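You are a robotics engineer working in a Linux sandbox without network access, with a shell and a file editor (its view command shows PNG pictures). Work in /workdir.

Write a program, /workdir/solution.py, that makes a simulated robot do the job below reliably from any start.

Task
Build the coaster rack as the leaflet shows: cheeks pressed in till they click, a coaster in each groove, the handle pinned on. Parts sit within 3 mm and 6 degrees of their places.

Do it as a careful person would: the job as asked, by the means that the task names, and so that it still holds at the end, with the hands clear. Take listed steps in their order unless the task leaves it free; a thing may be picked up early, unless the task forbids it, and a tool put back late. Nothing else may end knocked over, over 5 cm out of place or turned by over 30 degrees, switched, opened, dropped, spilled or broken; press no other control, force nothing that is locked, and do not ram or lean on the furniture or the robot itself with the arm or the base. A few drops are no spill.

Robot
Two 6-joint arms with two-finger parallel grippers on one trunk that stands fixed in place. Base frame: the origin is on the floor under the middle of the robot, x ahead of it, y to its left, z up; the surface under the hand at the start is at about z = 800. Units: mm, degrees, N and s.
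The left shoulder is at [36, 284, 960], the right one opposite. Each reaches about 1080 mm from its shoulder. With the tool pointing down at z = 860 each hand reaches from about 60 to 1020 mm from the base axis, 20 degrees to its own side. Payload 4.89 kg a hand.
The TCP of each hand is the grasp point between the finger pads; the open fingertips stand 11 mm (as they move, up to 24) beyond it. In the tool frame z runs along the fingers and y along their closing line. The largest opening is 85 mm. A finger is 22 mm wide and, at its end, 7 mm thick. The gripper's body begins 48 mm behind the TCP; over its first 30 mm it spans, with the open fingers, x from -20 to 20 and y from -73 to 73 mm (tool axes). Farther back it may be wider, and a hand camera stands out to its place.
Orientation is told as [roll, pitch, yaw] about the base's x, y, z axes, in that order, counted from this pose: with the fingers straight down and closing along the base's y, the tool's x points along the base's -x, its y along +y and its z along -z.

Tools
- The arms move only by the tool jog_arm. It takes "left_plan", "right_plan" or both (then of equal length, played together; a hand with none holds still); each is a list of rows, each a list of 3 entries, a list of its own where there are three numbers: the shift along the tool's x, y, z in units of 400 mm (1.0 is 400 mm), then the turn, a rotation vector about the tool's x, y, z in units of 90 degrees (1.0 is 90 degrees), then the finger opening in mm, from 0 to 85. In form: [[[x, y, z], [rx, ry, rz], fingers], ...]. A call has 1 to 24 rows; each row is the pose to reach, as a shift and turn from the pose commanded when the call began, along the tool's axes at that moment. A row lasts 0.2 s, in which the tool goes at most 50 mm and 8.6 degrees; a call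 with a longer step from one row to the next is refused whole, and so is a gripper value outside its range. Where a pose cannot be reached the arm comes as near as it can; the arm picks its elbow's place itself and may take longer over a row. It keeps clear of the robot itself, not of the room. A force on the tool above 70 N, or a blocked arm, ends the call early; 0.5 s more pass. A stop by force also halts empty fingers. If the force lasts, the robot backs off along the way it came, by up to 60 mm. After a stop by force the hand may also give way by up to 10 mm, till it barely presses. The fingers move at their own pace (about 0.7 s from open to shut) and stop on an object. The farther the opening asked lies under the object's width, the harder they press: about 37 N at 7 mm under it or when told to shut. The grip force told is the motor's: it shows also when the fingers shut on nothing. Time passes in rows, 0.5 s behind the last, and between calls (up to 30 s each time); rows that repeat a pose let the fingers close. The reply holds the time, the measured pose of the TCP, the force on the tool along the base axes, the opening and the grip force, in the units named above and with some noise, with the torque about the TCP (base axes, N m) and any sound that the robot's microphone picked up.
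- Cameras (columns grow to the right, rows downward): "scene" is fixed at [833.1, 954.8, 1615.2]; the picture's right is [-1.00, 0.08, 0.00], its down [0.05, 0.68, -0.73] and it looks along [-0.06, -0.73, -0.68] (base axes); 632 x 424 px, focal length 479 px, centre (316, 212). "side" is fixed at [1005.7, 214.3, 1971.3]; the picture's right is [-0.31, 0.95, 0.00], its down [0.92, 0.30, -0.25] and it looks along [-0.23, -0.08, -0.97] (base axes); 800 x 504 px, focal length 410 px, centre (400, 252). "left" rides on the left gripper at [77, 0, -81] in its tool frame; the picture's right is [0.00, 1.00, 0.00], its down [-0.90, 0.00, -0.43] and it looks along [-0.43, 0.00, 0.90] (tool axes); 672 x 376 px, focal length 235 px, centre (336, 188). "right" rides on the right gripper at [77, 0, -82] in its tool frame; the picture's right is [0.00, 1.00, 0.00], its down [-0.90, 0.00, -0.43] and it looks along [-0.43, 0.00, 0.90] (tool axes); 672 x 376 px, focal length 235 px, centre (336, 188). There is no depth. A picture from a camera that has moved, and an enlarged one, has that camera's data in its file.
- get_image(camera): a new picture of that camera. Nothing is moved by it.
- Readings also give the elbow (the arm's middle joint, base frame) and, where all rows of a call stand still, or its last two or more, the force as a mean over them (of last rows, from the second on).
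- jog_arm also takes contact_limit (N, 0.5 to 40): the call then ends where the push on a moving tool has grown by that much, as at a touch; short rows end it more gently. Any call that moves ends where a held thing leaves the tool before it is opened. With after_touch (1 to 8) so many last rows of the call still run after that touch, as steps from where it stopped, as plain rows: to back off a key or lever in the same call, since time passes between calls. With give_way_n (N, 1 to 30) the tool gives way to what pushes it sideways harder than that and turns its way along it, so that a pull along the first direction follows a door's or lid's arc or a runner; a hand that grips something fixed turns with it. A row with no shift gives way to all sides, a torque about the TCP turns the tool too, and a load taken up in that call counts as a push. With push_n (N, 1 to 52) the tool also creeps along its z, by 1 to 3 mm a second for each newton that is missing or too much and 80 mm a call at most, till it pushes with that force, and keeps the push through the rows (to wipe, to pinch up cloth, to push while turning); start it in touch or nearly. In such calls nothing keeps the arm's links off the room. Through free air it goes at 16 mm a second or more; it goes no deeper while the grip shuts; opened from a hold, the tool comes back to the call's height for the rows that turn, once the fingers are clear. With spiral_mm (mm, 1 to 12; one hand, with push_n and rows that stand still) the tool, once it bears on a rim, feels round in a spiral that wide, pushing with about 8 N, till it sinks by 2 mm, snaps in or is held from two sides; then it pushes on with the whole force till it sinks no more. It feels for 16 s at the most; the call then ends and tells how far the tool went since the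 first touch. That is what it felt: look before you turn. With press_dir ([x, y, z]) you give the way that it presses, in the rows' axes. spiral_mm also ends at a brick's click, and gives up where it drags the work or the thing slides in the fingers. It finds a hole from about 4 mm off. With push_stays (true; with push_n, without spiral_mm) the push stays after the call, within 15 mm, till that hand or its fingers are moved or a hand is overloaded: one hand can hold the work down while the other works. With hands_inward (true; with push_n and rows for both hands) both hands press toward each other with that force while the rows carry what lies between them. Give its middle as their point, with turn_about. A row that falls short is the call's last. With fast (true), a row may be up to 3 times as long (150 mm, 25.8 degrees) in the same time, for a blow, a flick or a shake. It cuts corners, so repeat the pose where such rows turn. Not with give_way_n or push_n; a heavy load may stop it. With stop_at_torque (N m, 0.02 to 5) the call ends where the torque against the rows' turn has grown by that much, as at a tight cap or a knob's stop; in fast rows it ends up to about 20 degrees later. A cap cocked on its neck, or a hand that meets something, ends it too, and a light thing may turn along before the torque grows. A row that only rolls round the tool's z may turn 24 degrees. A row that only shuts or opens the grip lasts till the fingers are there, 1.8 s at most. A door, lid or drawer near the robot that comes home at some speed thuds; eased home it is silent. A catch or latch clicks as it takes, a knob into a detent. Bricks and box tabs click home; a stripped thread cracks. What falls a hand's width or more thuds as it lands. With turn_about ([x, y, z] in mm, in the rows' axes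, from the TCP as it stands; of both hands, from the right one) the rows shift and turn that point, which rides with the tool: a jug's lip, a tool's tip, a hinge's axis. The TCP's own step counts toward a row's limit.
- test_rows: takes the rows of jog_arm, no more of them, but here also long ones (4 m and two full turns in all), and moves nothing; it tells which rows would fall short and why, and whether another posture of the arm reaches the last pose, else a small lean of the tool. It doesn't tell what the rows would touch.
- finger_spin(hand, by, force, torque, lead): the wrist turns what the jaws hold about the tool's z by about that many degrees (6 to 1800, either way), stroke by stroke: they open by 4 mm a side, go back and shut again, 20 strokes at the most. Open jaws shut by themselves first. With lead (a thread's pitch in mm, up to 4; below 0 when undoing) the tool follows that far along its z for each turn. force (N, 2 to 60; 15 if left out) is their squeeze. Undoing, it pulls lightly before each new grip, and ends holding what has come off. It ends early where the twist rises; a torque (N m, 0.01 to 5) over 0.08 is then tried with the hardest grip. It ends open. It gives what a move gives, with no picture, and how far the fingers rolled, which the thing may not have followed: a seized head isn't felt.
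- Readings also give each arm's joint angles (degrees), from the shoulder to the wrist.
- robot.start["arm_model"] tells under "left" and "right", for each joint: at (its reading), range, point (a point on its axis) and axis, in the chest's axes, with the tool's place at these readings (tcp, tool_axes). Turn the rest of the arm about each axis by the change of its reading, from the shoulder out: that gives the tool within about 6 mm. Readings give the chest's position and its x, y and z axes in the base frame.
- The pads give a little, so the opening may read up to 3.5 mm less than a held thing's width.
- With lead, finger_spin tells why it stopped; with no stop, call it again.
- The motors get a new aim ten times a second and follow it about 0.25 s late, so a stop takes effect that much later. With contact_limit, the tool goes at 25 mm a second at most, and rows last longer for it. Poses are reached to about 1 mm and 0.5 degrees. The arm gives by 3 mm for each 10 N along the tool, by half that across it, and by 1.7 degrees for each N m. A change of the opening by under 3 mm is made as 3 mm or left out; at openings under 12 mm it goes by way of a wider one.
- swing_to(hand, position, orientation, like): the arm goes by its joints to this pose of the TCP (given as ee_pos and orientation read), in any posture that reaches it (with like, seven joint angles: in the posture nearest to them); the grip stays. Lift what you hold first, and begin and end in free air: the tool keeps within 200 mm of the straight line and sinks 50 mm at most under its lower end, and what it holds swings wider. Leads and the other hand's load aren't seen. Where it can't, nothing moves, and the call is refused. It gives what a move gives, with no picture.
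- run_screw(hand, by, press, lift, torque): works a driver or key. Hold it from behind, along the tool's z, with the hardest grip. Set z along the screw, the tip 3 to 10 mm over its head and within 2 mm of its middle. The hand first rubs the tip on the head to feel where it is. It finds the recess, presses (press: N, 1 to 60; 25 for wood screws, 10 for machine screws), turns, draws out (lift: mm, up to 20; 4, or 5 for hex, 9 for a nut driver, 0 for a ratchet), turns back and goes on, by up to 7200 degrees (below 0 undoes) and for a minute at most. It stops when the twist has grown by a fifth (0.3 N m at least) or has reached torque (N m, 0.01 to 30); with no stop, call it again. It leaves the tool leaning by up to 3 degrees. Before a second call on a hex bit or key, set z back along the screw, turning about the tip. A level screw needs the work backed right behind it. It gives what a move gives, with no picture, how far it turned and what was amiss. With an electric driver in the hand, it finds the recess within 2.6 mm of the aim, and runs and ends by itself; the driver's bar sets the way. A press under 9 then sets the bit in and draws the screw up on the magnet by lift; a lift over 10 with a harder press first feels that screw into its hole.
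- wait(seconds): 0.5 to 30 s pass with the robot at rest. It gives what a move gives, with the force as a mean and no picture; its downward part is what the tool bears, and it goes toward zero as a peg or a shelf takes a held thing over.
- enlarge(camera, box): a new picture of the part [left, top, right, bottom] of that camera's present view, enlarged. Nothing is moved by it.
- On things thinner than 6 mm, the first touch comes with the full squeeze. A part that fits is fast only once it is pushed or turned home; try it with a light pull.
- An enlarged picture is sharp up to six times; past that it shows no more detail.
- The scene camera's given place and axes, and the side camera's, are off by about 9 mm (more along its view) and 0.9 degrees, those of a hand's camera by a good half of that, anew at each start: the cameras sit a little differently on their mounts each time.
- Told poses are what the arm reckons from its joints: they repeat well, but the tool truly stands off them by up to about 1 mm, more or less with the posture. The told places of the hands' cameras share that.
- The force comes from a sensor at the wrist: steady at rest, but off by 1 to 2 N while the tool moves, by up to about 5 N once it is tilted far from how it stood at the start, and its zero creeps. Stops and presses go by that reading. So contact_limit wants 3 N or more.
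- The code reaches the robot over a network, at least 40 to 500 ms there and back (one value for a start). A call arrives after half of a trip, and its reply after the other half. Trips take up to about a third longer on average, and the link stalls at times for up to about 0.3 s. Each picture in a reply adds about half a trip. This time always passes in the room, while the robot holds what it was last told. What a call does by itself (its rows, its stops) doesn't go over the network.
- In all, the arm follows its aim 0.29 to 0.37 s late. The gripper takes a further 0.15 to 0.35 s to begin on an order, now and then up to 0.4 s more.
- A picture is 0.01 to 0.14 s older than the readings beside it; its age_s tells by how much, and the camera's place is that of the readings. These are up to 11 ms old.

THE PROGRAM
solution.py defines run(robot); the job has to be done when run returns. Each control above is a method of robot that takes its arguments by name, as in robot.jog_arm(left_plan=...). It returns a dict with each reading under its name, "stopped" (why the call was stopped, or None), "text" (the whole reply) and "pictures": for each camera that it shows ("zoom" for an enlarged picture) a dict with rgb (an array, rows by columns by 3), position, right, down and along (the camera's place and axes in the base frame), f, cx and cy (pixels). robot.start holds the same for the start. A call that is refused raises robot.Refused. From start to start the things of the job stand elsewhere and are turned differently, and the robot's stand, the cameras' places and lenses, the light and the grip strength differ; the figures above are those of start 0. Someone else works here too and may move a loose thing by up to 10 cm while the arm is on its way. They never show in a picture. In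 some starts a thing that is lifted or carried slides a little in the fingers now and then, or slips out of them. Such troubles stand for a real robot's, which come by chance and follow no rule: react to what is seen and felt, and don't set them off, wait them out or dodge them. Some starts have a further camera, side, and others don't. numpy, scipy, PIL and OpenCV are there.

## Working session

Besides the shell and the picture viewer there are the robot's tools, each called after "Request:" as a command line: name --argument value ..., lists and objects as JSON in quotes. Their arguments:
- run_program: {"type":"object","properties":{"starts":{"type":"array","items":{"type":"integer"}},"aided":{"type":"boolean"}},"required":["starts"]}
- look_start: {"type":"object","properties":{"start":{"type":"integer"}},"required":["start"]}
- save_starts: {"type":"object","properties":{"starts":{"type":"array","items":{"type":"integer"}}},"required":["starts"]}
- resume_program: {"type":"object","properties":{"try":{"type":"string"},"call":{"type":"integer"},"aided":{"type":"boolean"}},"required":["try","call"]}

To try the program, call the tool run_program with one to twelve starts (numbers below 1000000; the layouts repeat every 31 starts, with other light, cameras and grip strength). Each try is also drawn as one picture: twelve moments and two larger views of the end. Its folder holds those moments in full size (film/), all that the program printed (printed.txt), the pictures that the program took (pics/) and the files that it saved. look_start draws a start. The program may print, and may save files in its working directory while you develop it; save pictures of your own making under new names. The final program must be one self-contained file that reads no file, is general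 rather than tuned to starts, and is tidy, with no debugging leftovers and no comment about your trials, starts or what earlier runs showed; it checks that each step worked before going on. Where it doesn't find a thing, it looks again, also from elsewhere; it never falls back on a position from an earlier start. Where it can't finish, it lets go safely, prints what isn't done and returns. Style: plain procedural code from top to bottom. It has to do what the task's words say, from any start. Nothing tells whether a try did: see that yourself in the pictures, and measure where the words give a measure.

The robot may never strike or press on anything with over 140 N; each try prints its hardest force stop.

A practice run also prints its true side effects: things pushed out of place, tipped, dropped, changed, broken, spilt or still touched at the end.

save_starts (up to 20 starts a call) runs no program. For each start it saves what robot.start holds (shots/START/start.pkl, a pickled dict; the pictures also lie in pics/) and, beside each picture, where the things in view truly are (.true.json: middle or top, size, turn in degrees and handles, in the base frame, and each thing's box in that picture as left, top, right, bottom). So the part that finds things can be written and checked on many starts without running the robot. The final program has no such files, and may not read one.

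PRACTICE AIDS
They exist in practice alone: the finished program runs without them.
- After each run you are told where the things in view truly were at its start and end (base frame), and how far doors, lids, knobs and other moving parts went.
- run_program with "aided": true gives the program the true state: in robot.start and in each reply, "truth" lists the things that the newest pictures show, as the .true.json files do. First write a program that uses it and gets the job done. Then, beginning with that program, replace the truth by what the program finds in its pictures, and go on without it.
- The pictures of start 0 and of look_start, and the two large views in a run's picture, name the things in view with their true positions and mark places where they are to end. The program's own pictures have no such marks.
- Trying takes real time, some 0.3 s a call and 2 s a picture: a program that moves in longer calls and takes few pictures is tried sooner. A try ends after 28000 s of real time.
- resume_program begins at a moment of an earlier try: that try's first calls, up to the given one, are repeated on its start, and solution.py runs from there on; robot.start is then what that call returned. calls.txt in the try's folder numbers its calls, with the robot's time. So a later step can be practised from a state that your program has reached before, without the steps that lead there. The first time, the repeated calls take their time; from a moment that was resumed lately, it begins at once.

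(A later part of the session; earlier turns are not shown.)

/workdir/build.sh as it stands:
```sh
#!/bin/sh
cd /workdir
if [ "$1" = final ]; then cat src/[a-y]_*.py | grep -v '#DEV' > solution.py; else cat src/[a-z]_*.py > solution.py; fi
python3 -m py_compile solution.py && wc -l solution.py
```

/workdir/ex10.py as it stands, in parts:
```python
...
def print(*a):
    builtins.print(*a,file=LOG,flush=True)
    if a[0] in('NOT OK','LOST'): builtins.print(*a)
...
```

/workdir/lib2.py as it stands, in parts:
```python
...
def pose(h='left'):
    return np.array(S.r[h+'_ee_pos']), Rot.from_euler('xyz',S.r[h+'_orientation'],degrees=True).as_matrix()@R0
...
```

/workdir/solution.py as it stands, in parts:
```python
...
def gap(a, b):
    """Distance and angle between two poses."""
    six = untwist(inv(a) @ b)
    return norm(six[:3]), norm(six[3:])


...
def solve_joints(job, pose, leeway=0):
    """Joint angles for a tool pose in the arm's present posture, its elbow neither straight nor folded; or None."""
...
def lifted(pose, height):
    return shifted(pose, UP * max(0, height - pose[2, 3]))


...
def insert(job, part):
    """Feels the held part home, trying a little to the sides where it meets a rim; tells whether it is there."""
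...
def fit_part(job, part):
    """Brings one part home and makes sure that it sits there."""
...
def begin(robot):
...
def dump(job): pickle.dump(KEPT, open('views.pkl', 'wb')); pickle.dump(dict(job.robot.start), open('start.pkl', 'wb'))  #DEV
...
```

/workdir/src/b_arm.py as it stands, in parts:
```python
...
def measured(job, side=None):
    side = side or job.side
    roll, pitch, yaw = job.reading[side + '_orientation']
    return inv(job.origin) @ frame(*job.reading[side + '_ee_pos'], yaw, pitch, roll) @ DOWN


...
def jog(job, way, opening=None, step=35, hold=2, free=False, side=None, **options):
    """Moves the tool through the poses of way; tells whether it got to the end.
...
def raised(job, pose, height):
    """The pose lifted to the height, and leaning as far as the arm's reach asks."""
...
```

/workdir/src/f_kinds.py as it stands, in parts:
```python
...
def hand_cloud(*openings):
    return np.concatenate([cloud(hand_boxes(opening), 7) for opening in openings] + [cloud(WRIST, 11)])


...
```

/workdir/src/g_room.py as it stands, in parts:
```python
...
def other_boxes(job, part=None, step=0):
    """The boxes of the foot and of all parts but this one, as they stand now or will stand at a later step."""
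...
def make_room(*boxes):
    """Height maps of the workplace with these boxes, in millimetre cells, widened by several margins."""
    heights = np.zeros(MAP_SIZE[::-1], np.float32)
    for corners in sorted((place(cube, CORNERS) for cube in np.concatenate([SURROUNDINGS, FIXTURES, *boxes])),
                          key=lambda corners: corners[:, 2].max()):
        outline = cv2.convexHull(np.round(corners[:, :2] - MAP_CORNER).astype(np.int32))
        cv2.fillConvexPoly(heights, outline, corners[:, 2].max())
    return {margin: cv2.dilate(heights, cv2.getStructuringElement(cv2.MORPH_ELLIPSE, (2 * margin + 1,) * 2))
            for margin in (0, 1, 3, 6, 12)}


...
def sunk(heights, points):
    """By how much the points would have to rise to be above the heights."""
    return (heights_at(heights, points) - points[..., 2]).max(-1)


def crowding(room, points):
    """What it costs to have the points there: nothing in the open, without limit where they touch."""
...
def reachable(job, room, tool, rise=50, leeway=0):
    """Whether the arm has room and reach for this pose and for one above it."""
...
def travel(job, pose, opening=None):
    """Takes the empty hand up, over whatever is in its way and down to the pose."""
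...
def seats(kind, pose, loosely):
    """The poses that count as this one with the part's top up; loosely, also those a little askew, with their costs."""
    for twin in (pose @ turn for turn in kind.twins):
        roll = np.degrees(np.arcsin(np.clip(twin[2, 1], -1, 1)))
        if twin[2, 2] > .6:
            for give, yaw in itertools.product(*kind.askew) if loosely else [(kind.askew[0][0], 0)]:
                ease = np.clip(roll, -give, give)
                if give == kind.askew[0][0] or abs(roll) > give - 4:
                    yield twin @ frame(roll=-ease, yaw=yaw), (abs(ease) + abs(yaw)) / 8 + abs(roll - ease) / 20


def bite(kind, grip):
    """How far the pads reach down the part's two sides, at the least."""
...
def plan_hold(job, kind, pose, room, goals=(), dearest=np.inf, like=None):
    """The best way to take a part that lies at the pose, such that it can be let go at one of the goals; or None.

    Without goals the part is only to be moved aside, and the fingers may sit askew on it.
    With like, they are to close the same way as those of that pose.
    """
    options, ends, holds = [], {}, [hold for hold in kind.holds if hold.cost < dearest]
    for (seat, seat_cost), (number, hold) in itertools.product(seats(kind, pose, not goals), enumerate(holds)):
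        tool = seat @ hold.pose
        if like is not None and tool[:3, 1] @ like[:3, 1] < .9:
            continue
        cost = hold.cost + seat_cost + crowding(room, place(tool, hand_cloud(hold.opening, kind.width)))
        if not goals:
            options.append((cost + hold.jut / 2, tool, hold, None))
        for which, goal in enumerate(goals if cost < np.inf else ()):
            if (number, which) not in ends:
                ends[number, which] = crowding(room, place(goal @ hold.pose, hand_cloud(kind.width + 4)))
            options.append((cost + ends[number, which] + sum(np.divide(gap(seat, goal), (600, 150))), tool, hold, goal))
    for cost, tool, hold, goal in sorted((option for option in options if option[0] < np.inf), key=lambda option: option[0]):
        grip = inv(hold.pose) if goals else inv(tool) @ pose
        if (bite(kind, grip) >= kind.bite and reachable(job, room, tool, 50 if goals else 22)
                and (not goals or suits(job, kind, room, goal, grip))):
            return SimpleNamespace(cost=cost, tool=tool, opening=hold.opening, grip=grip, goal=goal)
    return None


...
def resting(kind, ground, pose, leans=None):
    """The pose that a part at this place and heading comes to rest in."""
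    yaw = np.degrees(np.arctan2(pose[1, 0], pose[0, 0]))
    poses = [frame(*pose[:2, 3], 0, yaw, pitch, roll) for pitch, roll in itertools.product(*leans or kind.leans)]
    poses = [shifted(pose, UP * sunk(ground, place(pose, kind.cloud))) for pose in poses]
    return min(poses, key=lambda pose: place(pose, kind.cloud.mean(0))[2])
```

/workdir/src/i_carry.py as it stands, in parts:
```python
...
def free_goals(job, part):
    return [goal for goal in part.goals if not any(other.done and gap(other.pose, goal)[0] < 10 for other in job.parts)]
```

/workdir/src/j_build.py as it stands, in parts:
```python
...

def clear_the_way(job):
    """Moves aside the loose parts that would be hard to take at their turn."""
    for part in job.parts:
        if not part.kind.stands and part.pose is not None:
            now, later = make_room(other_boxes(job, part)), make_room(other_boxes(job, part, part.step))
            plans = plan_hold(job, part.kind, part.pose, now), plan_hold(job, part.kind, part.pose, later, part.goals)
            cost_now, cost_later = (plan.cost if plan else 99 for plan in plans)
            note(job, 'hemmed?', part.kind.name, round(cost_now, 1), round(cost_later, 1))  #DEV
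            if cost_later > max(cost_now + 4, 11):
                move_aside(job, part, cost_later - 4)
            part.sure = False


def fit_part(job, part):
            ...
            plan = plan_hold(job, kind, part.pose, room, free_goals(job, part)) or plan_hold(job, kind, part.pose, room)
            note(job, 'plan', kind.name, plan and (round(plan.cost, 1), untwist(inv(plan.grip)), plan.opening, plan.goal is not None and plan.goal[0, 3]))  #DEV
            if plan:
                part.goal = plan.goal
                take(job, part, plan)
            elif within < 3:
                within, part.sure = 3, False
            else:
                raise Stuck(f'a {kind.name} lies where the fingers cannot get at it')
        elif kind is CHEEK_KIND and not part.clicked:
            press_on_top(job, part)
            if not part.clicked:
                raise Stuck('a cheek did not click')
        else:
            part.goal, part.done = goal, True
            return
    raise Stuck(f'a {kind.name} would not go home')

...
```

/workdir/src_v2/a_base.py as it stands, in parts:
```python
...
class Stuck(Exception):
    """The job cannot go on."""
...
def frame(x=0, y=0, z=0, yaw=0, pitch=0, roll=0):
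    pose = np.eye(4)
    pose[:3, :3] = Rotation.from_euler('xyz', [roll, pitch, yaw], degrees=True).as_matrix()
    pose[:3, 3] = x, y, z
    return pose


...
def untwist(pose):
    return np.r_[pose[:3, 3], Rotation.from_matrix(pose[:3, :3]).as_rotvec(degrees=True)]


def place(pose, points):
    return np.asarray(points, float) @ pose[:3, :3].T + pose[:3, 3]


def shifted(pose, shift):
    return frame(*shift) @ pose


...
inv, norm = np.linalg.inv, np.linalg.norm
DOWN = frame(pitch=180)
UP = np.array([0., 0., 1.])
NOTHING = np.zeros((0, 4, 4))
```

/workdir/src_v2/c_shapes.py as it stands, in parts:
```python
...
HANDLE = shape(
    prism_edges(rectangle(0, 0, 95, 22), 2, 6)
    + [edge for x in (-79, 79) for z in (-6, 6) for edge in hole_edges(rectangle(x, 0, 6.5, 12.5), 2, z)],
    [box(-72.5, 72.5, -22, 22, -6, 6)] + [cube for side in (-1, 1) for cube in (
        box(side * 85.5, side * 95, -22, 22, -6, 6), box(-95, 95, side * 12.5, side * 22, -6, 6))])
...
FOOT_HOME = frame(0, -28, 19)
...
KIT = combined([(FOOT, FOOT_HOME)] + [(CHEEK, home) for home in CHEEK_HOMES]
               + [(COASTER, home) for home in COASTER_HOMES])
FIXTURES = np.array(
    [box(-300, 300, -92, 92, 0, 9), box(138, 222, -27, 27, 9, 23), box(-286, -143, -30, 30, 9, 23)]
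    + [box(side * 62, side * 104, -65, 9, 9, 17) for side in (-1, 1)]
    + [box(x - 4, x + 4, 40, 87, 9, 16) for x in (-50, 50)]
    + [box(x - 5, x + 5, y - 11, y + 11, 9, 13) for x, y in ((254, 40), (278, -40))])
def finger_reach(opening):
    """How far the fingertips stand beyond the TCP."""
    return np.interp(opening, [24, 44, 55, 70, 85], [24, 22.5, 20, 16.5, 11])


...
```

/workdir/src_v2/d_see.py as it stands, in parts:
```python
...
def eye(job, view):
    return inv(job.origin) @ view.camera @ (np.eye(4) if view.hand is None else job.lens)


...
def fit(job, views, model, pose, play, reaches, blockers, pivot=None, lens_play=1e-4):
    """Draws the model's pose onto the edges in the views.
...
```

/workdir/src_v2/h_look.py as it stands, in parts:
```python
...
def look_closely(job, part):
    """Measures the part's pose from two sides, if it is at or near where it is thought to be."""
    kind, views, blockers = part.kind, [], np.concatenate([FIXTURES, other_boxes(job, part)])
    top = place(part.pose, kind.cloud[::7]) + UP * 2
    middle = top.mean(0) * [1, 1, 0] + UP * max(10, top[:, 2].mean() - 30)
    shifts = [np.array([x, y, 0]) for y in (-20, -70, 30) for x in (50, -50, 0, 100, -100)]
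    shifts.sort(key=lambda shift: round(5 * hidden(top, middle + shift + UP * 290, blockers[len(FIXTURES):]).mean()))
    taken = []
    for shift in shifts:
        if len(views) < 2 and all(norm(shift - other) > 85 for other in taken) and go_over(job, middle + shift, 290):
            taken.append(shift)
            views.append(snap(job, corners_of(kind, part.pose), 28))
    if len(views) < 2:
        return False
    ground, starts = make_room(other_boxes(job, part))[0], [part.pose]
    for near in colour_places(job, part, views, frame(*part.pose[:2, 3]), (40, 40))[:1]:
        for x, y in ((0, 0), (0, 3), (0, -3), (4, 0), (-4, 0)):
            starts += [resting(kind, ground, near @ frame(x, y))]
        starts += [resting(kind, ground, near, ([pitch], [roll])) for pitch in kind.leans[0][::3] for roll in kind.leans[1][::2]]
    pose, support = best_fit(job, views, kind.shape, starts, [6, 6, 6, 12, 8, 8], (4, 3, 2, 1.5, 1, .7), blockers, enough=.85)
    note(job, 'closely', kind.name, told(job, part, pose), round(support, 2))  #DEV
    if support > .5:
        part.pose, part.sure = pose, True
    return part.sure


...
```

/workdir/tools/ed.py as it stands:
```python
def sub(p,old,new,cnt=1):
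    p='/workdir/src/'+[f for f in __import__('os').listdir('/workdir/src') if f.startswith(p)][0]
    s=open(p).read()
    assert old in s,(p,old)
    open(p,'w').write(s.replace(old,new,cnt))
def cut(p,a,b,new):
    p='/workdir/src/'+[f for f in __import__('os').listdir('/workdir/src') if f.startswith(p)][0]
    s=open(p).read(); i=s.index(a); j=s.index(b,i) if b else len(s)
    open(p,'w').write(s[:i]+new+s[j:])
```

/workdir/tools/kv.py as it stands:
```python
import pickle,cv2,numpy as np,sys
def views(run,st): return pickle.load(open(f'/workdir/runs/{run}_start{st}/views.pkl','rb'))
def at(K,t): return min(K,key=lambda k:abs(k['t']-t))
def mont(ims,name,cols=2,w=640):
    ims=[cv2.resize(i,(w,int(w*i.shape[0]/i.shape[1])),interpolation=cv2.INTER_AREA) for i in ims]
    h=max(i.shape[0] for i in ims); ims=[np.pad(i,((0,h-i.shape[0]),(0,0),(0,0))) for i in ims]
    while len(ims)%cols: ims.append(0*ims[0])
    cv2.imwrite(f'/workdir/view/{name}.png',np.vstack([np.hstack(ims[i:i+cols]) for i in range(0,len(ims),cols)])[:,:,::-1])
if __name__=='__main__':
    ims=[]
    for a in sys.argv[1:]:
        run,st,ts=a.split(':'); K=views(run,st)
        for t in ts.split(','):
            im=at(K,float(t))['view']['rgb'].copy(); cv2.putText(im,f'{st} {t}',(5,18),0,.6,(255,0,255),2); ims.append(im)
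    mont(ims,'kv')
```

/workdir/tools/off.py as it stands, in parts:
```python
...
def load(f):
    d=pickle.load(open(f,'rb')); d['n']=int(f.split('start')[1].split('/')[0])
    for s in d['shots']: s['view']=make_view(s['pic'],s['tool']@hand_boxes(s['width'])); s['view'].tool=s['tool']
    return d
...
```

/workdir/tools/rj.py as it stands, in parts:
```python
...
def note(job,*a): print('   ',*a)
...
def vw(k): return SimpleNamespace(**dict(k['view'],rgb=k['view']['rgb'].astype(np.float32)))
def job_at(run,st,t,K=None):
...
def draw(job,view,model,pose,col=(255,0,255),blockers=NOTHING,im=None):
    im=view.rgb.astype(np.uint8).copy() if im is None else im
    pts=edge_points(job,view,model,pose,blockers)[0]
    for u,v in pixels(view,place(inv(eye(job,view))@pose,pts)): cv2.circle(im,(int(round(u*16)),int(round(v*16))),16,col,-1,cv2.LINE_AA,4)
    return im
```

```bash
cd /workdir; cat src/d_see.py; ./L 024 3 | head -16 | cut -c1-150
```

```text
# ---------------------------------------------------------------- seeing

def make_view(picture):
    """A picture with its camera; where that rides on the working hand, hand is to hold the boxes of the gripper."""
    camera = np.eye(4)
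    u, _, v = np.linalg.svd(np.transpose([picture['right'], picture['down'], picture['along']]))
    camera[:3, :3], camera[:3, 3] = u @ v, picture['position']
    return SimpleNamespace(rgb=np.asarray(picture['rgb'], np.float32), camera=camera, f=picture['f'],
                           centre=np.array([picture['cx'], picture['cy']]), hand=None)


def eye(job, view):
    return inv(job.origin) @ view.camera @ (np.eye(4) if view.hand is None else job.lens)


def pixels(view, seen):
    """Array positions (column, row) of points given in the camera's frame."""
    return view.centre - .5 + view.f * seen[..., :2] / np.maximum(seen[..., 2:], 1e-3)


def inside(view, spots, border=0):
    return np.all((spots >= border) & (spots <= np.array(view.rgb.shape[1::-1]) - 1 - border), axis=-1)


def sample(image, spots):
    flat = spots.reshape(len(spots), -1, 2).astype(np.float32)
    values = cv2.remap(image, flat[..., 0], flat[..., 1], cv2.INTER_LINEAR, borderMode=cv2.BORDER_REPLICATE)
    return values.reshape(spots.shape[:-1] + image.shape[2:])


def hidden(points, origin, boxes):
    """Which points one of the boxes hides from origin."""
    mask = np.zeros(len(points), bool)
    for cube, half in zip(inv(boxes), norm(boxes[:, :3, :3], axis=1)):
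        start = place(cube, points)
        ray = place(cube, origin) - start + 1e-9
        near, far = (.3 / half - 1 - start) / ray, (1 - .3 / half - start) / ray
        mask |= np.maximum(np.minimum(near, far).max(1), 0) < np.minimum(np.maximum(near, far).min(1), 1)
    return mask


def edge_points(job, view, model, pose, blockers):
    """Points on the model's edges that the view shows: place, direction, edge number, whether on the outline."""
    camera = eye(job, view)
    a, b, normal1, normal2 = model.edges.transpose(1, 0, 2)
    sight = place(inv(pose), camera[:3, 3]) - (a + b) / 2
    distance = norm(sight, axis=1)
    facing = np.array([(normal1 * sight).sum(1), (normal2 * sight).sum(1)]) / distance
    length = norm(np.cross(b - a, sight), axis=1) / distance ** 2 * view.f
    counts = np.where(facing.max(0) > .03, np.minimum(np.maximum(length // 7, np.minimum(length // 3.5, 3)), 30), 0).astype(int)
    number = np.repeat(np.arange(len(counts)), counts)
    share = (np.arange(len(number)) - np.repeat(np.cumsum(counts) - counts, counts) + 1) / (counts[number] + 1)
    points = a[number] + share[:, None] * (b - a)[number]
    world = place(pose, points)
    keep = inside(view, pixels(view, place(inv(camera) @ pose, points)), 5)
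    boxes = [pose @ model.boxes, blockers]
    if view.hand is not None:
        boxes.append(inv(job.origin) @ view.hand)
    keep[keep] = ~hidden(world[keep], camera[:3, 3], np.concatenate(boxes))
    direction = (b - a) / norm(b - a, axis=1)[:, None]
    return points[keep], direction[number[keep]], number[keep], (facing.min(0) < .03)[number[keep]]


def colour_steps(view, spots, across, reach):
    """The strength of the step in colour at each half pixel across each spot, and those offsets."""
    offsets = np.arange(-np.ceil(reach) - 2, np.ceil(reach) + 2.1, .5)
    along = across[:, ::-1] * [1, -1]
    grid = (spots[:, None, None] + offsets[:, None, None] * across[:, None, None]
            + np.arange(-2, 3)[:, None] * along[:, None, None])
    profile = np.sqrt(sample(view.rgb, grid).mean(2) + 16)
    return norm(profile[:, 3:] - profile[:, :-3], axis=2), offsets[:-3] + .75


def best_slide(view, spots, across, reach):
    """The slide of all spots together that brings the most of them onto edges."""
    steps, offsets = colour_steps(view, spots, across, 1.5 * reach)
    line = np.linspace(-reach, reach, 2 * min(int(reach), 20) + 1)
    slides = np.array(list(itertools.product(line, line)))
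    columns = np.round(2 * (across @ slides.T - offsets[0])).astype(int)
    votes = np.take_along_axis(cv2.GaussianBlur(np.minimum(steps, 1.5), (0, 1), max(1.5, reach / 10)), columns, 1).mean(0)
    return slides[np.argmax(votes * (1 - .1 * (norm(slides, axis=1) / reach) ** 2))]


def find_edges(view, spots, across, reach):
    """Searches up to reach pixels across each spot for an edge: its offset and its strength."""
    steps, offsets = colour_steps(view, spots, across, reach)
    peak = (steps[:, 1:-1] >= steps[:, :-2]) & (steps[:, 1:-1] > steps[:, 2:]) & (abs(offsets[1:-1]) <= reach + .5)
    merit = peak * np.sqrt(steps[:, 1:-1]) * np.exp(-.5 * (offsets[1:-1] / reach) ** 2)
    best, row = merit.argmax(1) + 1, np.arange(len(spots))
    before, top, after = steps[row, best - 1], steps[row, best], steps[row, best + 1]
    offset = offsets[best] + .25 * (before - after) / np.minimum(before - 2 * top + after, -1e-6)
    return offset, np.where(merit.max(1) > 0, top, 0)


def fit(job, views, model, pose, play, reaches, blockers, pivot=None, lens_play=1e-4):
    """Draws the model's pose onto the edges in the views.

    play is how far the pose may be off (mm and degrees along pivot's axes) and
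    reaches how far to search in each round (mm). With lens_play the camera's
    seat on the hand is corrected as well. Returns the pose and the share of
    the model's visible edges that the pictures bear out.
    """
    pivot = pose if pivot is None else pivot
    carried, lens = inv(pivot) @ pose, job.lens
    stiffness = np.diag(1 / np.r_[play, np.ones(6) * lens_play] ** 2)
    change, support = np.zeros(12), 0
    for reach in reaches:
        slopes, misses, weights, limits, borne = [], [], [], [], []
        for view in views:
            points, directions, number, outline = edge_points(job, view, model, pose, blockers)
            if len(points) < 3:
                continue
            to_camera = inv(eye(job, view)) @ pose
            seen = place(to_camera, points)
            spots = pixels(view, seen)
            along = pixels(view, place(to_camera, points + .1 * directions)) - spots
            across = along[:, ::-1] * [-1, 1] / norm(along, axis=1)[:, None]
            scale = view.f / seen[:, 2]
            span, slide = max(2., reach * np.median(scale)), np.zeros(2)
            if reach > 5:
                span, slide = max(2., span / 4), best_slide(view, spots, across, span)
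            offset, strength = find_edges(view, spots + slide, across, span)
            offset += across @ slide
            pull = scale[:, None] * np.c_[across, -(across * seen[:, :2]).sum(1) / seen[:, 2]]
            on_pivot = pull @ (to_camera @ inv(carried))[:3, :3]
            slopes.append(np.c_[on_pivot, np.radians(np.cross(place(carried, points), on_pivot)),
                                -pull, -np.radians(np.cross(seen, pull))])
            noise = .3 + .15 * scale
            crowd = np.maximum(1, np.bincount(number)[number] / 3) ** .8
            clear = np.clip(strength / .35 - .5, 0, 1)
            worth = np.where(outline, 1, .5) / crowd
            misses.append(offset)
            weights.append(clear * worth / noise ** 2)
            limits.append(np.maximum(noise, span / 4))
            borne.append(np.c_[clear * np.exp(-(offset / noise / 2) ** 2), worth])
        if not slopes:
            return pose, 0
        slopes, misses, weights, limits, borne = map(np.concatenate, (slopes, misses, weights, limits, borne))
        support = borne[:, 0] @ borne[:, 1] / (borne[:, 1].sum() + 1)
        step = np.zeros(12)
        for spread in (20, 6, 3, 2, 1, 1):
            trust = weights / (1 + ((misses - slopes @ step) / (spread * limits)) ** 2) ** 2
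            step = np.linalg.solve(slopes.T @ (slopes * trust[:, None]) + stiffness,
                                   slopes.T @ (trust * misses) - stiffness @ change)
        change += step
        pose = pivot @ twist(change[:6]) @ carried
        job.lens = lens @ twist(change[6:])
    return pose, support


def best_fit(job, views, model, starts, play, reaches, blockers, pivot=None, enough=1):
    """Fits from each start in turn, till one is good enough, and keeps the best."""
    results = []
    for start in starts:
        results.append(fit(job, views, model, start, play, reaches, blockers, pivot))
        if results[-1][1] >= enough:
            break
    return max(results, key=lambda result: result[1])
 4.9 guesses [(([398, 396, -90]), 0.61), (([950, -420, 150]), 0.29), (([390, 404, -90]), 0.83), (([1086, -172, 170]), 0.25)]
 8.5 kit [-24 -3 0 0 0 0] 0.89
 38.8 sighting [1.2 -2.8 6.6 -0.4 0.3 0.3] 0.77
 38.8 sighting [0.8 -2.8 6.7 -0.5 0.2 0.3] 0.89
 38.8 sighting [0.5 -2.9 7.3 -0.4 0.3 0.3] 0.83
 38.8 sighting [0.4 -2.9 7.7 -0.3 0.3 0.3] 0.84
 38.8 sighting [11.9 7.4 4.1 0.1 -0.2 0.3] 0.88
 38.8 sighting [11.8 7.4 3.7 0 -0.1 0.2] 0.93
 38.8 sighting [1 -2.6 6.7 -0.5 0.2 0.3] 0.82
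 38.8 sighting [0.9 -2.3 7.2 0.2 0.3 0.2] 0.9
 38.8 sighting [-9 4.7 1.3 -0.3 0.5 0.2] 0.86
 38.8 sighting [-8.8 4.7 1.3 -0.4 0.4 0.1] 0.92
 38.8 calibrated [-0.2 6.2 1.8 0 0.1 0.2] 0.79 [1.9 3.1 7.5 -0.5 -0.1 0 ] 10
 38.8 colours handle [(([-196, 105, 6]), 0.9), (([-226, 101, 6]), 0.67)]
 38.8 colours pin [(([262, 107, -12]), 0.84), (([204, 69, 108]), 0.73)]
 38.8 colours pin [(([204, 69, 108]), 0.73), (([192, 97, -78]), 0.53)]
```

```bash
cd /workdir; cat > t20.py <<'E'
exec(open('tools/rj.py').read())
job=job_at('024',3,509.1); p=job.parts[6]
ks=[k for k in job.K if 485<k['t']<498]
print([k['t'] for k in ks])
ims=[draw(job,vw(k),HANDLE,p.pose) for k in ks[-2:]]
ks=[k for k in job.K if 40<k['t']<52]
ims+=[draw(job,vw(k),HANDLE,p.pose) for k in ks[-2:]]
mont(ims,'kv')
E
python3 t20.py
```

```text
[489.1, 494.0, 497.5]
```

View /workdir/view/kv.png

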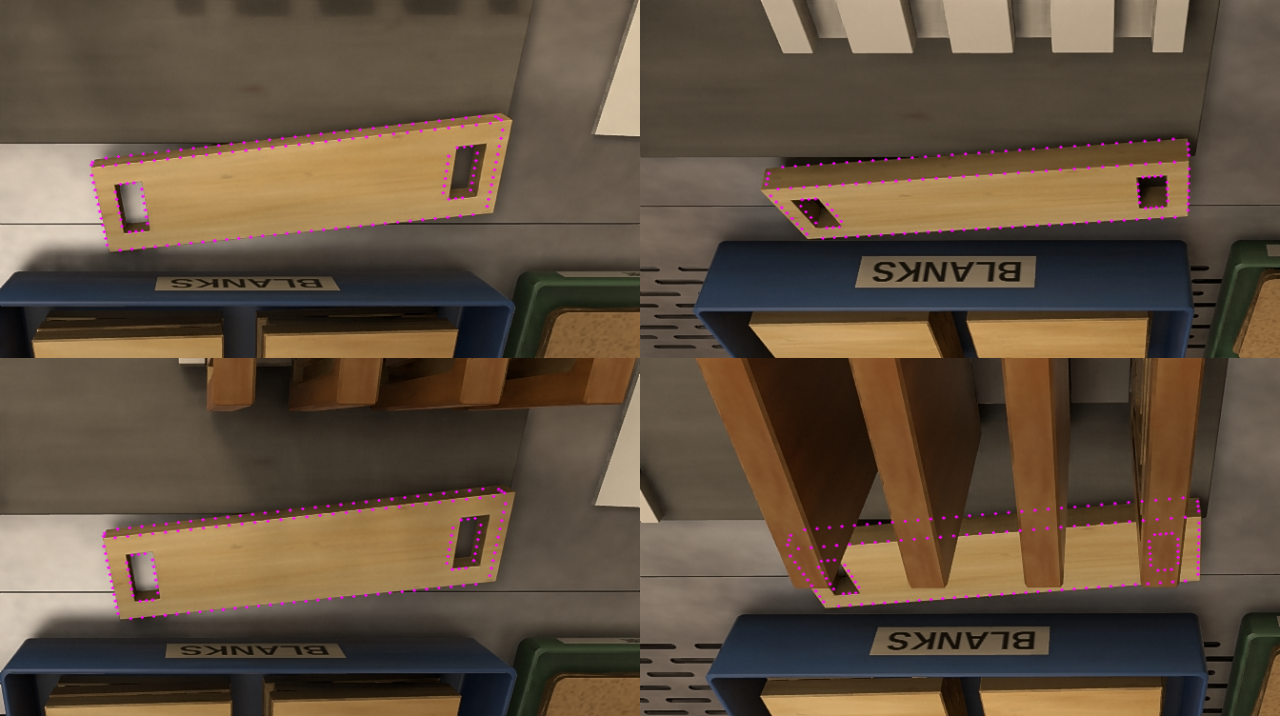

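```bash
cd /workdir; cat > t21.py <<'E'
exec(open('tools/rj.py').read())
for run,st in (('024',3),('024',21),('024',28)):
    job=job_at(run,st,60); print(st,untwist(job.lens))
    for k in job.K[1:11]:
        v=vw(k); pose,s=fit(job,[v],KIT,np.eye(4),[6,6,6,.5,.5,1],(3,2,1.5,1,1),FIXTURES,FOOT_HOME)
        print(k['t'],eye(job,v)[:3,3],round(v.f),untwist(inv(FOOT_HOME)@pose@FOOT_HOME),round(s,2),np.round(k['joints']))
    if st==3:
      p=job_at(run,st,509.1).parts[6]
      for k in job.K:
        if 40<k['t']<52 or 490<k['t']<510:
            v=vw(k); pose,s=fit(job,[v],HANDLE,shifted(p.pose,(1.8,.8,2.7)),[6,6,6,2,2,2],(4,3,2,1.5,1,.7),NOTHING)
            print(k['t'],eye(job,v)[:3,3],eye(job,v)[:3,2].round(2)*10,round(v.f),pose[:3,3],round(s,2),np.round(k['joints']))
E
python3 t21.py
```

```text
3 [ 1.9  3.1  7.5 -0.5 -0.1 -0. ]
12.2 [-172.1  -52.7  350.4] 235 [ 0.4 -0.   0.   0.1  0.2  0. ] 0.77 [-47. -16.   0. 113.  97.  90. -47.]
15.5 [ 37.8 -54.1 350.5] 235 [-0.   0.1 -0.2  0.   0.1  0. ] 0.89 [-17. -23.   0. 118.  95.  90. -17.]
18.5 [178.  -55.2 350. ] 235 [-0.3  0.1 -0.1  0.1  0.2  0. ] 0.83 [  6. -17.   0. 114.  97.  90.   6.]
21.4 [316.9 -55.8 349.9] 235 [-0.2  0.1  0.   0.2  0.1  0.1] 0.84 [ 25.  -5.   0. 105. 100.  90.  25.]
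27.5 [151.  -37.6 279.6] 235 [ 2.1  0.   1.3  0.2  0.3 -0.1] 0.88 [  3. -24.   0. 127. 100. 115.  93.]
27.5 [151.  -37.6 279.6] 472 [ 1.9  0.   0.8  0.1  0.4 -0.1] 0.94 [  3. -24.   0. 127. 100. 115.  93.]
33.1 [ -1.6 -64.2 310.3] 235 [ 0.  -0.  -0.  -0.   0.1  0. ] 0.87 [-24. -24.   0. 124. 100.  90. -24.]
33.1 [ -1.6 -64.2 310.3] 631 [-0.  -0.   0.3  0.5  0.1 -0. ] 0.9 [-24. -24.   0. 124. 100.  90. -24.]
38.8 [-151.2  -32.8  279.9] 235 [ 1.2 -0.2 -1.2 -0.3  0.1 -0.1] 0.86 [ -52.  -24.    0.  121.   78.   75. -145.]
38.8 [-151.2  -32.8  279.9] 471 [ 1.3 -0.2 -1.3 -0.4  0.  -0.3] 0.91 [ -52.  -24.    0.  121.   78.   75. -145.]
47.0 [-147.7   52.9  292.8] [ 0.   4.4 -9. ] 589 [-201.9  111.4   11.4] 0.89 [-35.  -1.   0. 110. 109.  90. -35.]
51.5 [-248.3  -91.4  266. ] [ 0.   7.2 -7. ] 712 [-201.4  111.    10.3] 0.53 [-67. -19.   0. 128. 117.  72. -66.]
494.0 [-154.1   60.6  292.5] [ 0.   4.4 -9. ] 595 [-202.   112.    11.4] 0.92 [-35.   0.   0. 108. 108.  90. -35.]
497.5 [-253.9 -127.2  239.2] [ 0.1  8.3 -5.6] 736 [-200.6  110.9    9.3] 0.94 [-80. -25.   0. 135. 116.  60. -78.]
505.5 [-153.4   61.8  292.1] [ 0.   4.4 -9. ] 607 [-201.8  112.    11.4] 0.92 [-35.   0.   0. 108. 109.  90. -35.]
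509.1 [-252.5 -126.2  240. ] [-0.   8.3 -5.6] 741 [-200.6  110.9    9.5] 0.93 [-79. -25.   0. 135. 117.  61. -77.]
21 [ 1.8 -5.7 -2.6  0.1 -0.5 -0. ]
14.3 [-177.7  -53.1  357.5] 235 [ 0.4 -0.1 -0.3 -0.1 -0.   0. ] 0.81 [-50.  -0.   0. 100. 100.  90. -50.]
18.5 [ 31.4 -53.4 358.4] 235 [ 0.2  0.1  0.   0.1 -0.1  0. ] 0.88 [-28. -12.   0. 110.  98.  90. -28.]
22.2 [172.  -53.5 357.7] 235 [ 0.2 -0.1  0.2  0.1  0.  -0. ] 0.86 [ -9. -12.   0. 110.  98.  90.  -9.]
26.1 [311.2 -53.7 357.9] 235 [-0.4  0.1 -0.2  0.1  0.1  0. ] 0.87 [ 10.  -6.   0. 105.  99.  90.  10.]
32.7 [158.  -24.5 281.3] 235 [ 0.1 -0.   0.2  0.1 -0.1 -0. ] 0.92 [-14. -18.   0. 125. 113. 114.  74.]
32.7 [158.  -24.5 281.3] 472 [-0.1 -0.  -0.1  0.   0.2 -0. ] 0.96 [-14. -18.   0. 125. 113. 114.  74.]
38.8 [ -9.  -63.2 317.5] 235 [-0.2 -0.  -0.   0.  -0.  -0. ] 0.87 [-34. -11.   0. 116. 104.  90. -34.]
38.8 [ -9.  -63.2 317.5] 631 [-0.2  0.   0.1  0.4  0.1 -0. ] 0.89 [-34. -11.   0. 116. 104.  90. -34.]
45.1 [-171.4  -20.4  281.2] 235 [ 0.2 -0.  -0.3  0.2 -0.   0. ] 0.87 [ -54.   -6.    0.  109.   82.   75. -146.]
45.1 [-171.4  -20.4  281.2] 477 [ 0.3 -0.  -0.5  0.  -0.1 -0. ] 0.93 [ -54.   -6.    0.  109.   82.   75. -146.]
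28 [ 0.9 -0.4 -0.4 -0.7  0.4 -0.1]
13.5 [-167.5 -121.2  344.9] 235 [ 0.2 -0.1 -0.1 -0.1 -0.1 -0. ] 0.82 [ 13.  42.   0.  44.  94.  85. -32.]
17.1 [ 42.4 -61.6 357.4] 235 [ 0.   0.   0.1 -0.1 -0.1 -0. ] 0.87 [ 29.  50.   0.  27.  78.  90. -16.]
20.0 [182.4 -61.3 357. ] 235 [-0.  -0.1  0.1 -0.1 -0.   0. ] 0.85 [39. 49.  0. 29. 78. 90. -6.]
23.0 [ 322.9 -121.2  345.5] 235 [-0.4  0.1 -0.   0.1  0.1  0.1] 0.82 [ 49.  36.   0.  55. 100.  91.   4.]
29.0 [163.1 -37.2 283.6] 235 [ 0.4 -0.   0.7 -0.2 -0.2  0. ] 0.91 [ 37.  38.   0.  58. 100. 115.  81.]
29.0 [163.1 -37.2 283.7] 474 [ 0.1  0.   0.2 -0.1  0.  -0. ] 0.94 [ 37.  38.   0.  58. 100. 115.  81.]
34.0 [  3.3 -72.4 318. ] 235 [-0.1 -0.  -0.1 -0.1 -0.1  0. ] 0.85 [ 26.  47.   0.  38.  86.  90. -18.]
34.0 [  3.3 -72.3 318. ] 626 [-0.1  0.   0.   0.2 -0.2 -0.1] 0.87 [ 26.  47.   0.  38.  86.  90. -18.]
39.2 [-156.   -34.9  284.1] 235 [ 0.   0.   0.2 -0.1 -0.2 -0. ] 0.86 [  15.   48.    0.   35.   70.   69. -123.]
39.2 [-156.1  -34.9  284.1] 472 [-0.  -0.   0.1 -0.  -0.3 -0. ] 0.93 [  15.   48.    0.   35.   70.   69. -123.]
```

```bash
cd /workdir; rm -rf src_v3; cp -r src src_v3; cat > /tmp/e.py <<'E'
exec(open('/workdir/tools/ed.py').read())
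sub('g_','''    return {margin: cv2.dilate(heights, cv2.getStructuringElement(cv2.MORPH_ELLIPSE, (2 * margin + 1,) * 2))
            for margin in (0, 1, 3, 6, 12)}''','''    return {margin: (cv2.erode if margin < 0 else cv2.dilate)(
        heights, cv2.getStructuringElement(cv2.MORPH_ELLIPSE, (2 * abs(margin) + 1,) * 2)) for margin in (-2, 0, 1, 3, 6, 12)}''')
sub('g_','''    """The poses that count as this one with the part's top up; loosely, also those a little askew, with their costs."""''',
'''    """The poses that count as this one with the part's top up; loosely, also those askew to it.

    Each comes with how the part would still be turned against it in the shut fingers, and with a cost.
    """
    free = kind.askew[0][0]''')
sub('g_','''[(kind.askew[0][0], 0)]:''','''[(free, 0)]:''')
sub('g_','''                if give == kind.askew[0][0] or abs(roll) > give - 4:
                    yield twin @ frame(roll=-ease, yaw=yaw), (abs(ease) + abs(yaw)) / 8 + abs(roll - ease) / 20''',
'''                if give == free or abs(roll) > give - 4:
                    yield (twin @ frame(roll=-ease, yaw=yaw), inv(frame(roll=np.clip(ease, -free, free) - ease, yaw=yaw)),
                           (abs(ease) + abs(yaw)) / 8 + abs(roll - ease) / 20)''')
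sub('g_','for (seat, seat_cost), (number, hold)','for (seat, askew, seat_cost), (number, hold)')
sub('g_','options.append((cost + hold.jut / 2, tool, hold, None))','options.append((cost + hold.jut / 2, tool, hold, askew, None))')
sub('g_','(600, 150))), tool, hold, goal))','(600, 150))), tool, hold, askew, goal))')
sub('g_','for cost, tool, hold, goal in sorted(','for cost, tool, hold, askew, goal in sorted(')
sub('g_','if (bite(kind, grip) >= kind.bite and reachable','if (bite(kind, inv(hold.pose) @ askew) >= kind.bite and reachable')
sub('h_','''    ground, starts = make_room(other_boxes(job, part))[0], [part.pose]''','''    room, starts = make_room(other_boxes(job, part)), [part.pose]''')
sub('h_','''resting(kind, ground, near @ frame(x, y))''','''resting(kind, room[0], near @ frame(x, y))''')
sub('h_','''[resting(kind, ground, near, ([pitch], [roll]))''','''[resting(kind, room[0], near, ([pitch], [roll]))''')
sub('h_','''    if support > .5:
        part.pose, part.sure = pose, True
''','''    if support > .5:
        under = sunk(room[-2], place(pose, kind.cloud))
        part.pose, part.sure = shifted(pose, UP * under) if 1 < under < 6 and not kind.stands else pose, True
''')
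sub('j_','''def clear_the_way(job):''','''def plan_drag(job, part, room):
    """Where to set the shut fingers on a part that is hemmed in, and how to shift it into the open; or None."""
    kind, body, hand = part.kind, place(part.pose, part.kind.cloud), hand_cloud(0)
    top = [*part.pose[:2, 3], body[norm(body[:, :2] - part.pose[:2, 3], axis=1) < 8, 2].max() + 1]
    heading = np.degrees(np.arctan2(part.pose[1, 0], part.pose[0, 0]))
    tools = [raised(job, frame(*top, heading + turn) @ DOWN, 0) @ frame(z=-finger_reach(0)) for turn in range(0, 360, 90)]
    for length in (22, 45, 80, 130):
        options = []
        for turn in range(0, 360, 30):
            shift = place(frame(yaw=heading + turn), [length, 0, 0])
            path, end = np.linspace(0 * shift, shift, length // 2), part.pose[:3, 3] + shift
            rises = np.diff([sunk(room[-2], body + point) for point in path])
            if rises.max() > 2.5 or not (-300 < end[0] < 365 and -110 < end[1] < 135):
                continue
            cost, tool = min(((crowding(room, (place(tool, hand) + path[::3, None]).reshape(-1, 3)), tool) for tool in tools
                              if reachable(job, room, tool, 30) and reachable(job, room, shifted(tool, shift), 30)),
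                             key=lambda option: option[0], default=(np.inf, None))
            plan = cost < np.inf and plan_hold(job, kind, resting(kind, room[-2], shifted(part.pose, shift)), room)
            if plan:
                options.append((cost + plan.cost + abs(rises).sum() / 3, tool, shift))
        if options:
            return min(options, key=lambda option: option[0])[1:]
    return None


def drag(job, part):
    """Bears lightly on a part that the fingers cannot get round, and draws it to where they can; tells whether it tried."""
    plan = None if part.kind.stands else plan_drag(job, part, make_room(other_boxes(job, part)))
    note(job, 'drag plan', plan and (untwist(plan[0]), plan[1]))  #DEV
    if plan is None or not travel(job, plan[0] @ frame(z=-25), 0):
        return False
    (tool, shift), part.sure = plan, False
    jog(job, [tool @ frame(z=6)], step=2.5, hold=0, contact_limit=4)
    jog(job, [shifted(job.aim[job.side], shift)], step=3, hold=0, push_n=5)
    note(job, 'dragged', untwist(inv(tool) @ measured(job)), job.reading['left_wrist_force'])  #DEV
    job.aim[job.side] = measured(job)
    jog(job, [shifted(job.aim[job.side], UP * 30)], step=10, free=True)
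    part.pose = shifted(part.pose, shift)
    return True


def clear_the_way(job):''')
sub('j_','''            else:
                raise Stuck(f'a {kind.name} lies where''','''            elif not drag(job, part):
                raise Stuck(f'a {kind.name} lies where''')
E
python3 /tmp/e.py; ./build.sh; cat > t22.py <<'E'
exec(open('tools/rj.py').read())
import time
for st,t,n in ((21,746.4,7),(28,553.6,7),(3,509.1,6)):
    job=job_at('024',st,t); p=job.parts[n]; kind=p.kind; room=make_room(other_boxes(job,p))
    t0=time.time(); d=plan_drag(job,p,room); print(st,'drag',d and (untwist(d[0]),d[1]),time.time()-t0)
    under=sunk(room[-2],place(p.pose,kind.cloud)); print('under',under)
    if 1<under<6: p.pose=shifted(p.pose,UP*under)
    for g in (free_goals(job,p),()):
        plan=plan_hold(job,kind,p.pose,room,g); print(plan and (plan.cost,untwist(inv(plan.grip)),plan.tool[:3,2]))
    t0=time.time(); d=plan_drag(job,p,room); print(st,'drag',d and (untwist(d[0]),d[1]),time.time()-t0)
E
python3 t22.py; grep -n '' runs/024_start28/calls.txt | tail -22 | cut -c1-100
```

```text
1492 solution.py
21 drag None 0.67997145652771
under -0.16340146520765408
None
(7.2426091038601115, array([-11.6,   7.1,  18.3, 163.4, -23.3,  26.5]), array([-0. , -0.1, -1. ]))
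21 drag None 0.665010929107666
28 drag (array([230.1,   1.2,  52.5,  -0.8, 180. ,   0. ]), array([22. ,  0.2,  0. ])) 3.018299102783203
under -0.6312500287957263
None
None
28 drag (array([230.1,   1.2,  52.5,  -0.8, 180. ,   0. ]), array([22. ,  0.2,  0. ])) 3.022728204727173
3 drag (array([-201. ,  112.9,   39.3,   -9.5,  179.7,    0. ]), array([  2.3, -21.9,   0. ])) 10.673564910888672
under 4.14224674711938
(9.97688403669419, array([ -20. ,    0. ,   21.5, -180. ,    0. ,    0. ]), array([-0. , -0.1, -1. ]))
(9.456808671445824, array([ -20. ,   -1.1,   21.5, -177. ,    0. ,    0. ]), array([-0. , -0.1, -1. ]))
3 drag (array([-201. ,  112.9,   43.5,   -9.5,  179.7,    0. ]), array([  2.3, -21.9,   0. ])) 10.960006713867188
305:305 510.9 s jog_arm
306:306 513.4 s jog_arm
307:307 513.6 s enlarge
308:308 518.6 s jog_arm
309:309 523.5 s jog_arm
310:310 525.6 s jog_arm
311:311 525.9 s enlarge
312:312 527.8 s jog_arm
313:313 528.9 s jog_arm
314:314 533.5 s jog_arm
315:315 535.3 s jog_arm
316:316 537.5 s jog_arm
317:317 537.8 s enlarge
318:318 543.6 s jog_arm
319:319 543.8 s enlarge
320:320 546.3 s jog_arm
321:321 546.6 s enlarge
322:322 549.8 s jog_arm
323:323 550.1 s enlarge
324:324 553.6 s jog_arm
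325:325 553.8 s enlarge
326:326 556.3 s jog_arm
```

```bash
cd /workdir; cat > t23.py <<'E'
exec(open('tools/rj.py').read())
job=job_at('024',21,746.4); part=job.parts[7]; room=make_room(other_boxes(job,part))
kind, body, hand = part.kind, place(part.pose, part.kind.cloud), hand_cloud(0)
top = [*part.pose[:2, 3], body[norm(body[:, :2] - part.pose[:2, 3], axis=1) < 8, 2].max() + 1]
heading = np.degrees(np.arctan2(part.pose[1, 0], part.pose[0, 0]))
for turn in range(0,360,90):
    tool=raised(job, frame(*top, heading + turn) @ DOWN, 0) @ frame(z=-finger_reach(0))
    print(tool[:3,2]*10,solve_joints(job,tool),solve_joints(job,tool,3),solve_joints(job,shifted(tool,UP*30)),reachable(job,room,tool,30),crowding(room,place(tool,hand)))
E
python3 t23.py; ls tools; cat > tools/resume.py <<'E'
# usage: python3 tools/resume.py run start t  -> solution.py that restores the job's state at that moment
import sys,pickle,numpy as np,subprocess
sys.path.insert(0,'/workdir/tools')
from kv import views,at
run,st,t=sys.argv[1],int(sys.argv[2]),float(sys.argv[3])
k=at(views(run,st),t); start=pickle.load(open(f'/workdir/runs/{run}_start{st}/start.pkl','rb'))
start['pictures']={'left':dict(start['pictures']['left'],rgb=np.zeros((376,672,3),np.uint8))}
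import zlib,base64
blob=base64.b64encode(zlib.compress(pickle.dumps((dict(k,view=None,truth=None),start)))).decode()
subprocess.run('./build.sh',cwd='/workdir')
open('/workdir/solution.py','a').write(f'''
def run(robot):
    import zlib,base64
    k,start=pickle.loads(zlib.decompress(base64.b64decode({blob!r})))
    job=begin(SimpleNamespace(start=start)); job.robot=robot; job.origin,job.lens=k['origin'],k['lens']
    job.reading=robot.wait(seconds=.5); job.aim={{side: measured(job, side) for side in job.opening}}; job.grip=k['grip']
    job.opening['left']=round(job.reading['left_gripper_width']) if k['held'] is None else 0
    for p,pose,done in zip(job.parts,k['poses'],k['done']):
        p.pose,p.done,p.sure=pose,done,done or p.kind.stands
        if done: p.goal=min(p.goals,key=lambda g:gap(g,pose)[0])
    job.held=None if k['held'] is None else job.parts[k['held']]
    try:
        for part in job.parts:
            if not part.done: fit_part(job,part)
    except Stuck as e: print(e)
    finally: dump(job)
    jog(job, [lifted(job.aim['left'], 230)])
''')
E
python3 tools/resume.py 024 28 553.6
```

```text
[-0.2 -1.7 -9.8] [ -17.5   -9.9    0.   144.1  125.1   94.  -157.4] [ -17.5   -9.9    0.   144.1  125.1   94.  -157.4] [ -17.4  -14.     0.   141.4  118.1   94.  -157.3] True inf
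[-0.2 -1.7 -9.8] [-17.5  -9.7   0.  144.1 125.2  94.  -67.4] [-17.5  -9.7   0.  144.1 125.2  94.  -67.4] [-17.5 -14.1   0.  141.4 118.1  94.  -67.4] True inf
[-0.2 -1.7 -9.8] [-17.5  -9.7   0.  144.1 125.2  94.   22.6] [-17.5  -9.7   0.  144.1 125.2  94.   22.6] [-17.5 -14.1   0.  141.4 118.1  94.   22.6] True inf
[-0.2 -1.7 -9.8] [-17.5  -9.7   0.  144.1 125.2  94.  112.6] [-17.5  -9.7   0.  144.1 125.2  94.  112.6] [-17.5 -14.1   0.  141.4 118.1  94.  112.6] True inf
dim2.py
dim3.py
dim4.py
dimfit.py
ed.py
grip.py
hm.py
kv.py
loose.py
mont.py
obst.py
obst2.py
off.py
rj.py
summ.py
sv.py
sweep.py
truth.py
1492 solution.py
```

Request:
resume_program --try "runs/024_start28" --call 325 --aided true

```text
start 28: the program ran to its end; ended at 970 s after 150 calls; force stops 0; side effects: none; picture: runs/025_start28/film.png
truly, at the start (base frame, mm): oiled coaster middle [911.0, 141.0, 859.0], turned -135.0 degrees; oiled coaster middle [886.0, 115.0, 859.0], turned -135.0 degrees; oiled coaster middle [861.0, 90.0, 859.0], turned -135.0 degrees; oiled coaster middle [835.0, 65.0, 859.0], turned -135.0 degrees; tusk pin middle [547.0, -200.0, 816.0], turned -44.0 degrees; tusk pin middle [516.0, -309.0, 807.0], turned -53.0 degrees; rack handle middle [761.0, -127.0, 822.0], turned 42.0 degrees; rack cheek middle [611.0, -160.0, 884.0], turned -135.0 degrees; rack cheek middle [577.0, -194.0, 884.0], turned -135.0 degrees; clamp pad middle [667.0, -361.0, 830.0], slid to -0.0 (shut 0.0, open 30.0); rack foot middle [701.0, -30.0, 819.0], turned -135.0 degrees; rack kit board middle [721.0, -49.0, 811.0], turned -135.0 degrees; clear acrylic offcut middle [417.0, -493.0, 755.0], turned -153.0 degrees; short grey plastic strip middle [461.0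, -557.0, 808.0], turned -135.0 degrees; black suction head middle [642.0, -564.0, 885.0], turned -135.0 degrees; grey plastic plate middle [486.0, -584.0, 807.0], turned -135.0 degrees
truly, at the end (base frame, mm): oiled coaster middle [711.0, -19.0, 864.0], turned -135.0 degrees; oiled coaster middle [690.0, -40.0, 864.0], turned -135.0 degrees; oiled coaster middle [732.0, 3.0, 864.0], turned -135.0 degrees; oiled coaster middle [668.0, -61.0, 864.0], turned -135.0 degrees; tusk pin middle [538.0, -203.0, 816.0], turned -26.0 degrees; tusk pin middle [516.0, -309.0, 807.0], turned -53.0 degrees; rack handle middle [701.0, -30.0, 935.0], turned 45.0 degrees; rack cheek middle [756.0, 26.0, 890.0], turned -135.0 degrees; rack cheek middle [645.0, -86.0, 890.0], turned -135.0 degrees; clamp pad middle [667.0, -361.0, 830.0], slid to -0.0 (shut 0.0, open 30.0); rack foot middle [701.0, -30.0, 819.0], turned -135.0 degrees; press platen middle [819.0, -385.0, 946.0], slid to -0.0 (shut 0.0, open 70.0); rack kit board middle [721.0, -49.0, 811.0], turned -135.0 degrees; grooved pine coaster middle [746.0, -483.0, 864.0], turned -135.0 degrees; black suction head middle [642.0, -564.0, 885.0], turned -135.0 degrees; fittings drawer middle [671.0, -115.0, 675.0], slid to 0.0 (shut 0.0, open 340.0)
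truly, parts that move: clamp pad slides from 0 (shut) to 30 (open) mm: -0 at the start, -0 to -0 on the way, -0 at the end; press platen slides from 0 (shut) to 70 (open) mm: -0 at the start, -0 to -0 on the way, -0 at the end; fittings drawer slides from 0 (shut) to 340 (open) mm: 0 at the start, 0 to 0 on the way, 0 at the end
a pin would not go home
```

```bash
cd /workdir; ./L 025 28 | head -24 | cut -c1-160
```

```text
 561.4 colours pin [(([230, 3, -90]), 1.0), (([228, -31, 84]), 0.68)]
 561.4 closely pin @[230.4 -16.6 16.1] y-89 t7 TRUE d[0.3 -1.4 0 ] y91 t7 0.92
 561.4 plan pin None
 567.7 colours pin [(([230, 3, -90]), 1.0), (([232, -31, 96]), 0.67)]
 567.7 closely pin @[230.3 -16.6 16.4] y-89 t7 TRUE d[0.3 -1.3 -0.4] y91 t7 0.9
 567.7 plan pin None
 567.7 drag plan (([230.1, 1.3, 52.3, -0.8, 180 , 0 ]), ([22 , 0.2, 0 ]))
 583.0 stop stopped in row 13 : the force on the tool changed by as muc [-0.6, 0.6, 1.3]
 585.5 dragged [-23.7 0.2 2.5 0 0 0 ] [-0.8, -1.1, 4.8]
 595.9 colours pin [(([232, 1, -90]), 1.0), (([234, -33, 102]), 0.72)]
 595.9 closely pin @[231.9 -17.4 16.6] y-89 t7 TRUE d[0.2 -0.6 -0.6] y91 t7 0.86
 595.9 plan pin None
 595.9 drag plan (([231.5, 0.5, 52.4, -2 , 180 , 0 ]), ([22 , 0.5, 0 ]))
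 611.3 stop stopped in row 13 : the force on the tool changed by as muc [-0.9, 0.1, 1.8]
 613.8 dragged [-22.8 0.5 2.2 -0.2 -0.1 -0.1] [-1.0, -0.8, 5.9]
 624.2 colours pin [(([231, -1, -90]), 1.0), (([229, -31, 78]), 0.68)]
 624.2 closely pin @[231.9 -18.8 16.3] y-89 t7 TRUE d[0.2 -0.6 -0.3] y91 t7 0.89
 624.2 plan pin None
 624.2 drag plan (([231.7, -0.9, 52.1, -0.9, 180 , 0 ]), ([22 , 0.2, 0 ]))
 639.4 stop stopped in row 13 : the force on the tool changed by as muc [-1.0, 0.0, 1.5]
 641.9 dragged [-23.6 0.2 2.1 0 0 0.1] [-1.1, -0.6, 4.8]
 652.2 colours pin [(([232, -1, -84]), 1.0), (([236, -35, 102]), 0.68)]
 652.2 closely pin @[233.3 -19.5 16.4] y-85 t7 TRUE d[0.2 0.2 -0.4] y95 t7 0.89
 652.2 plan pin None
```

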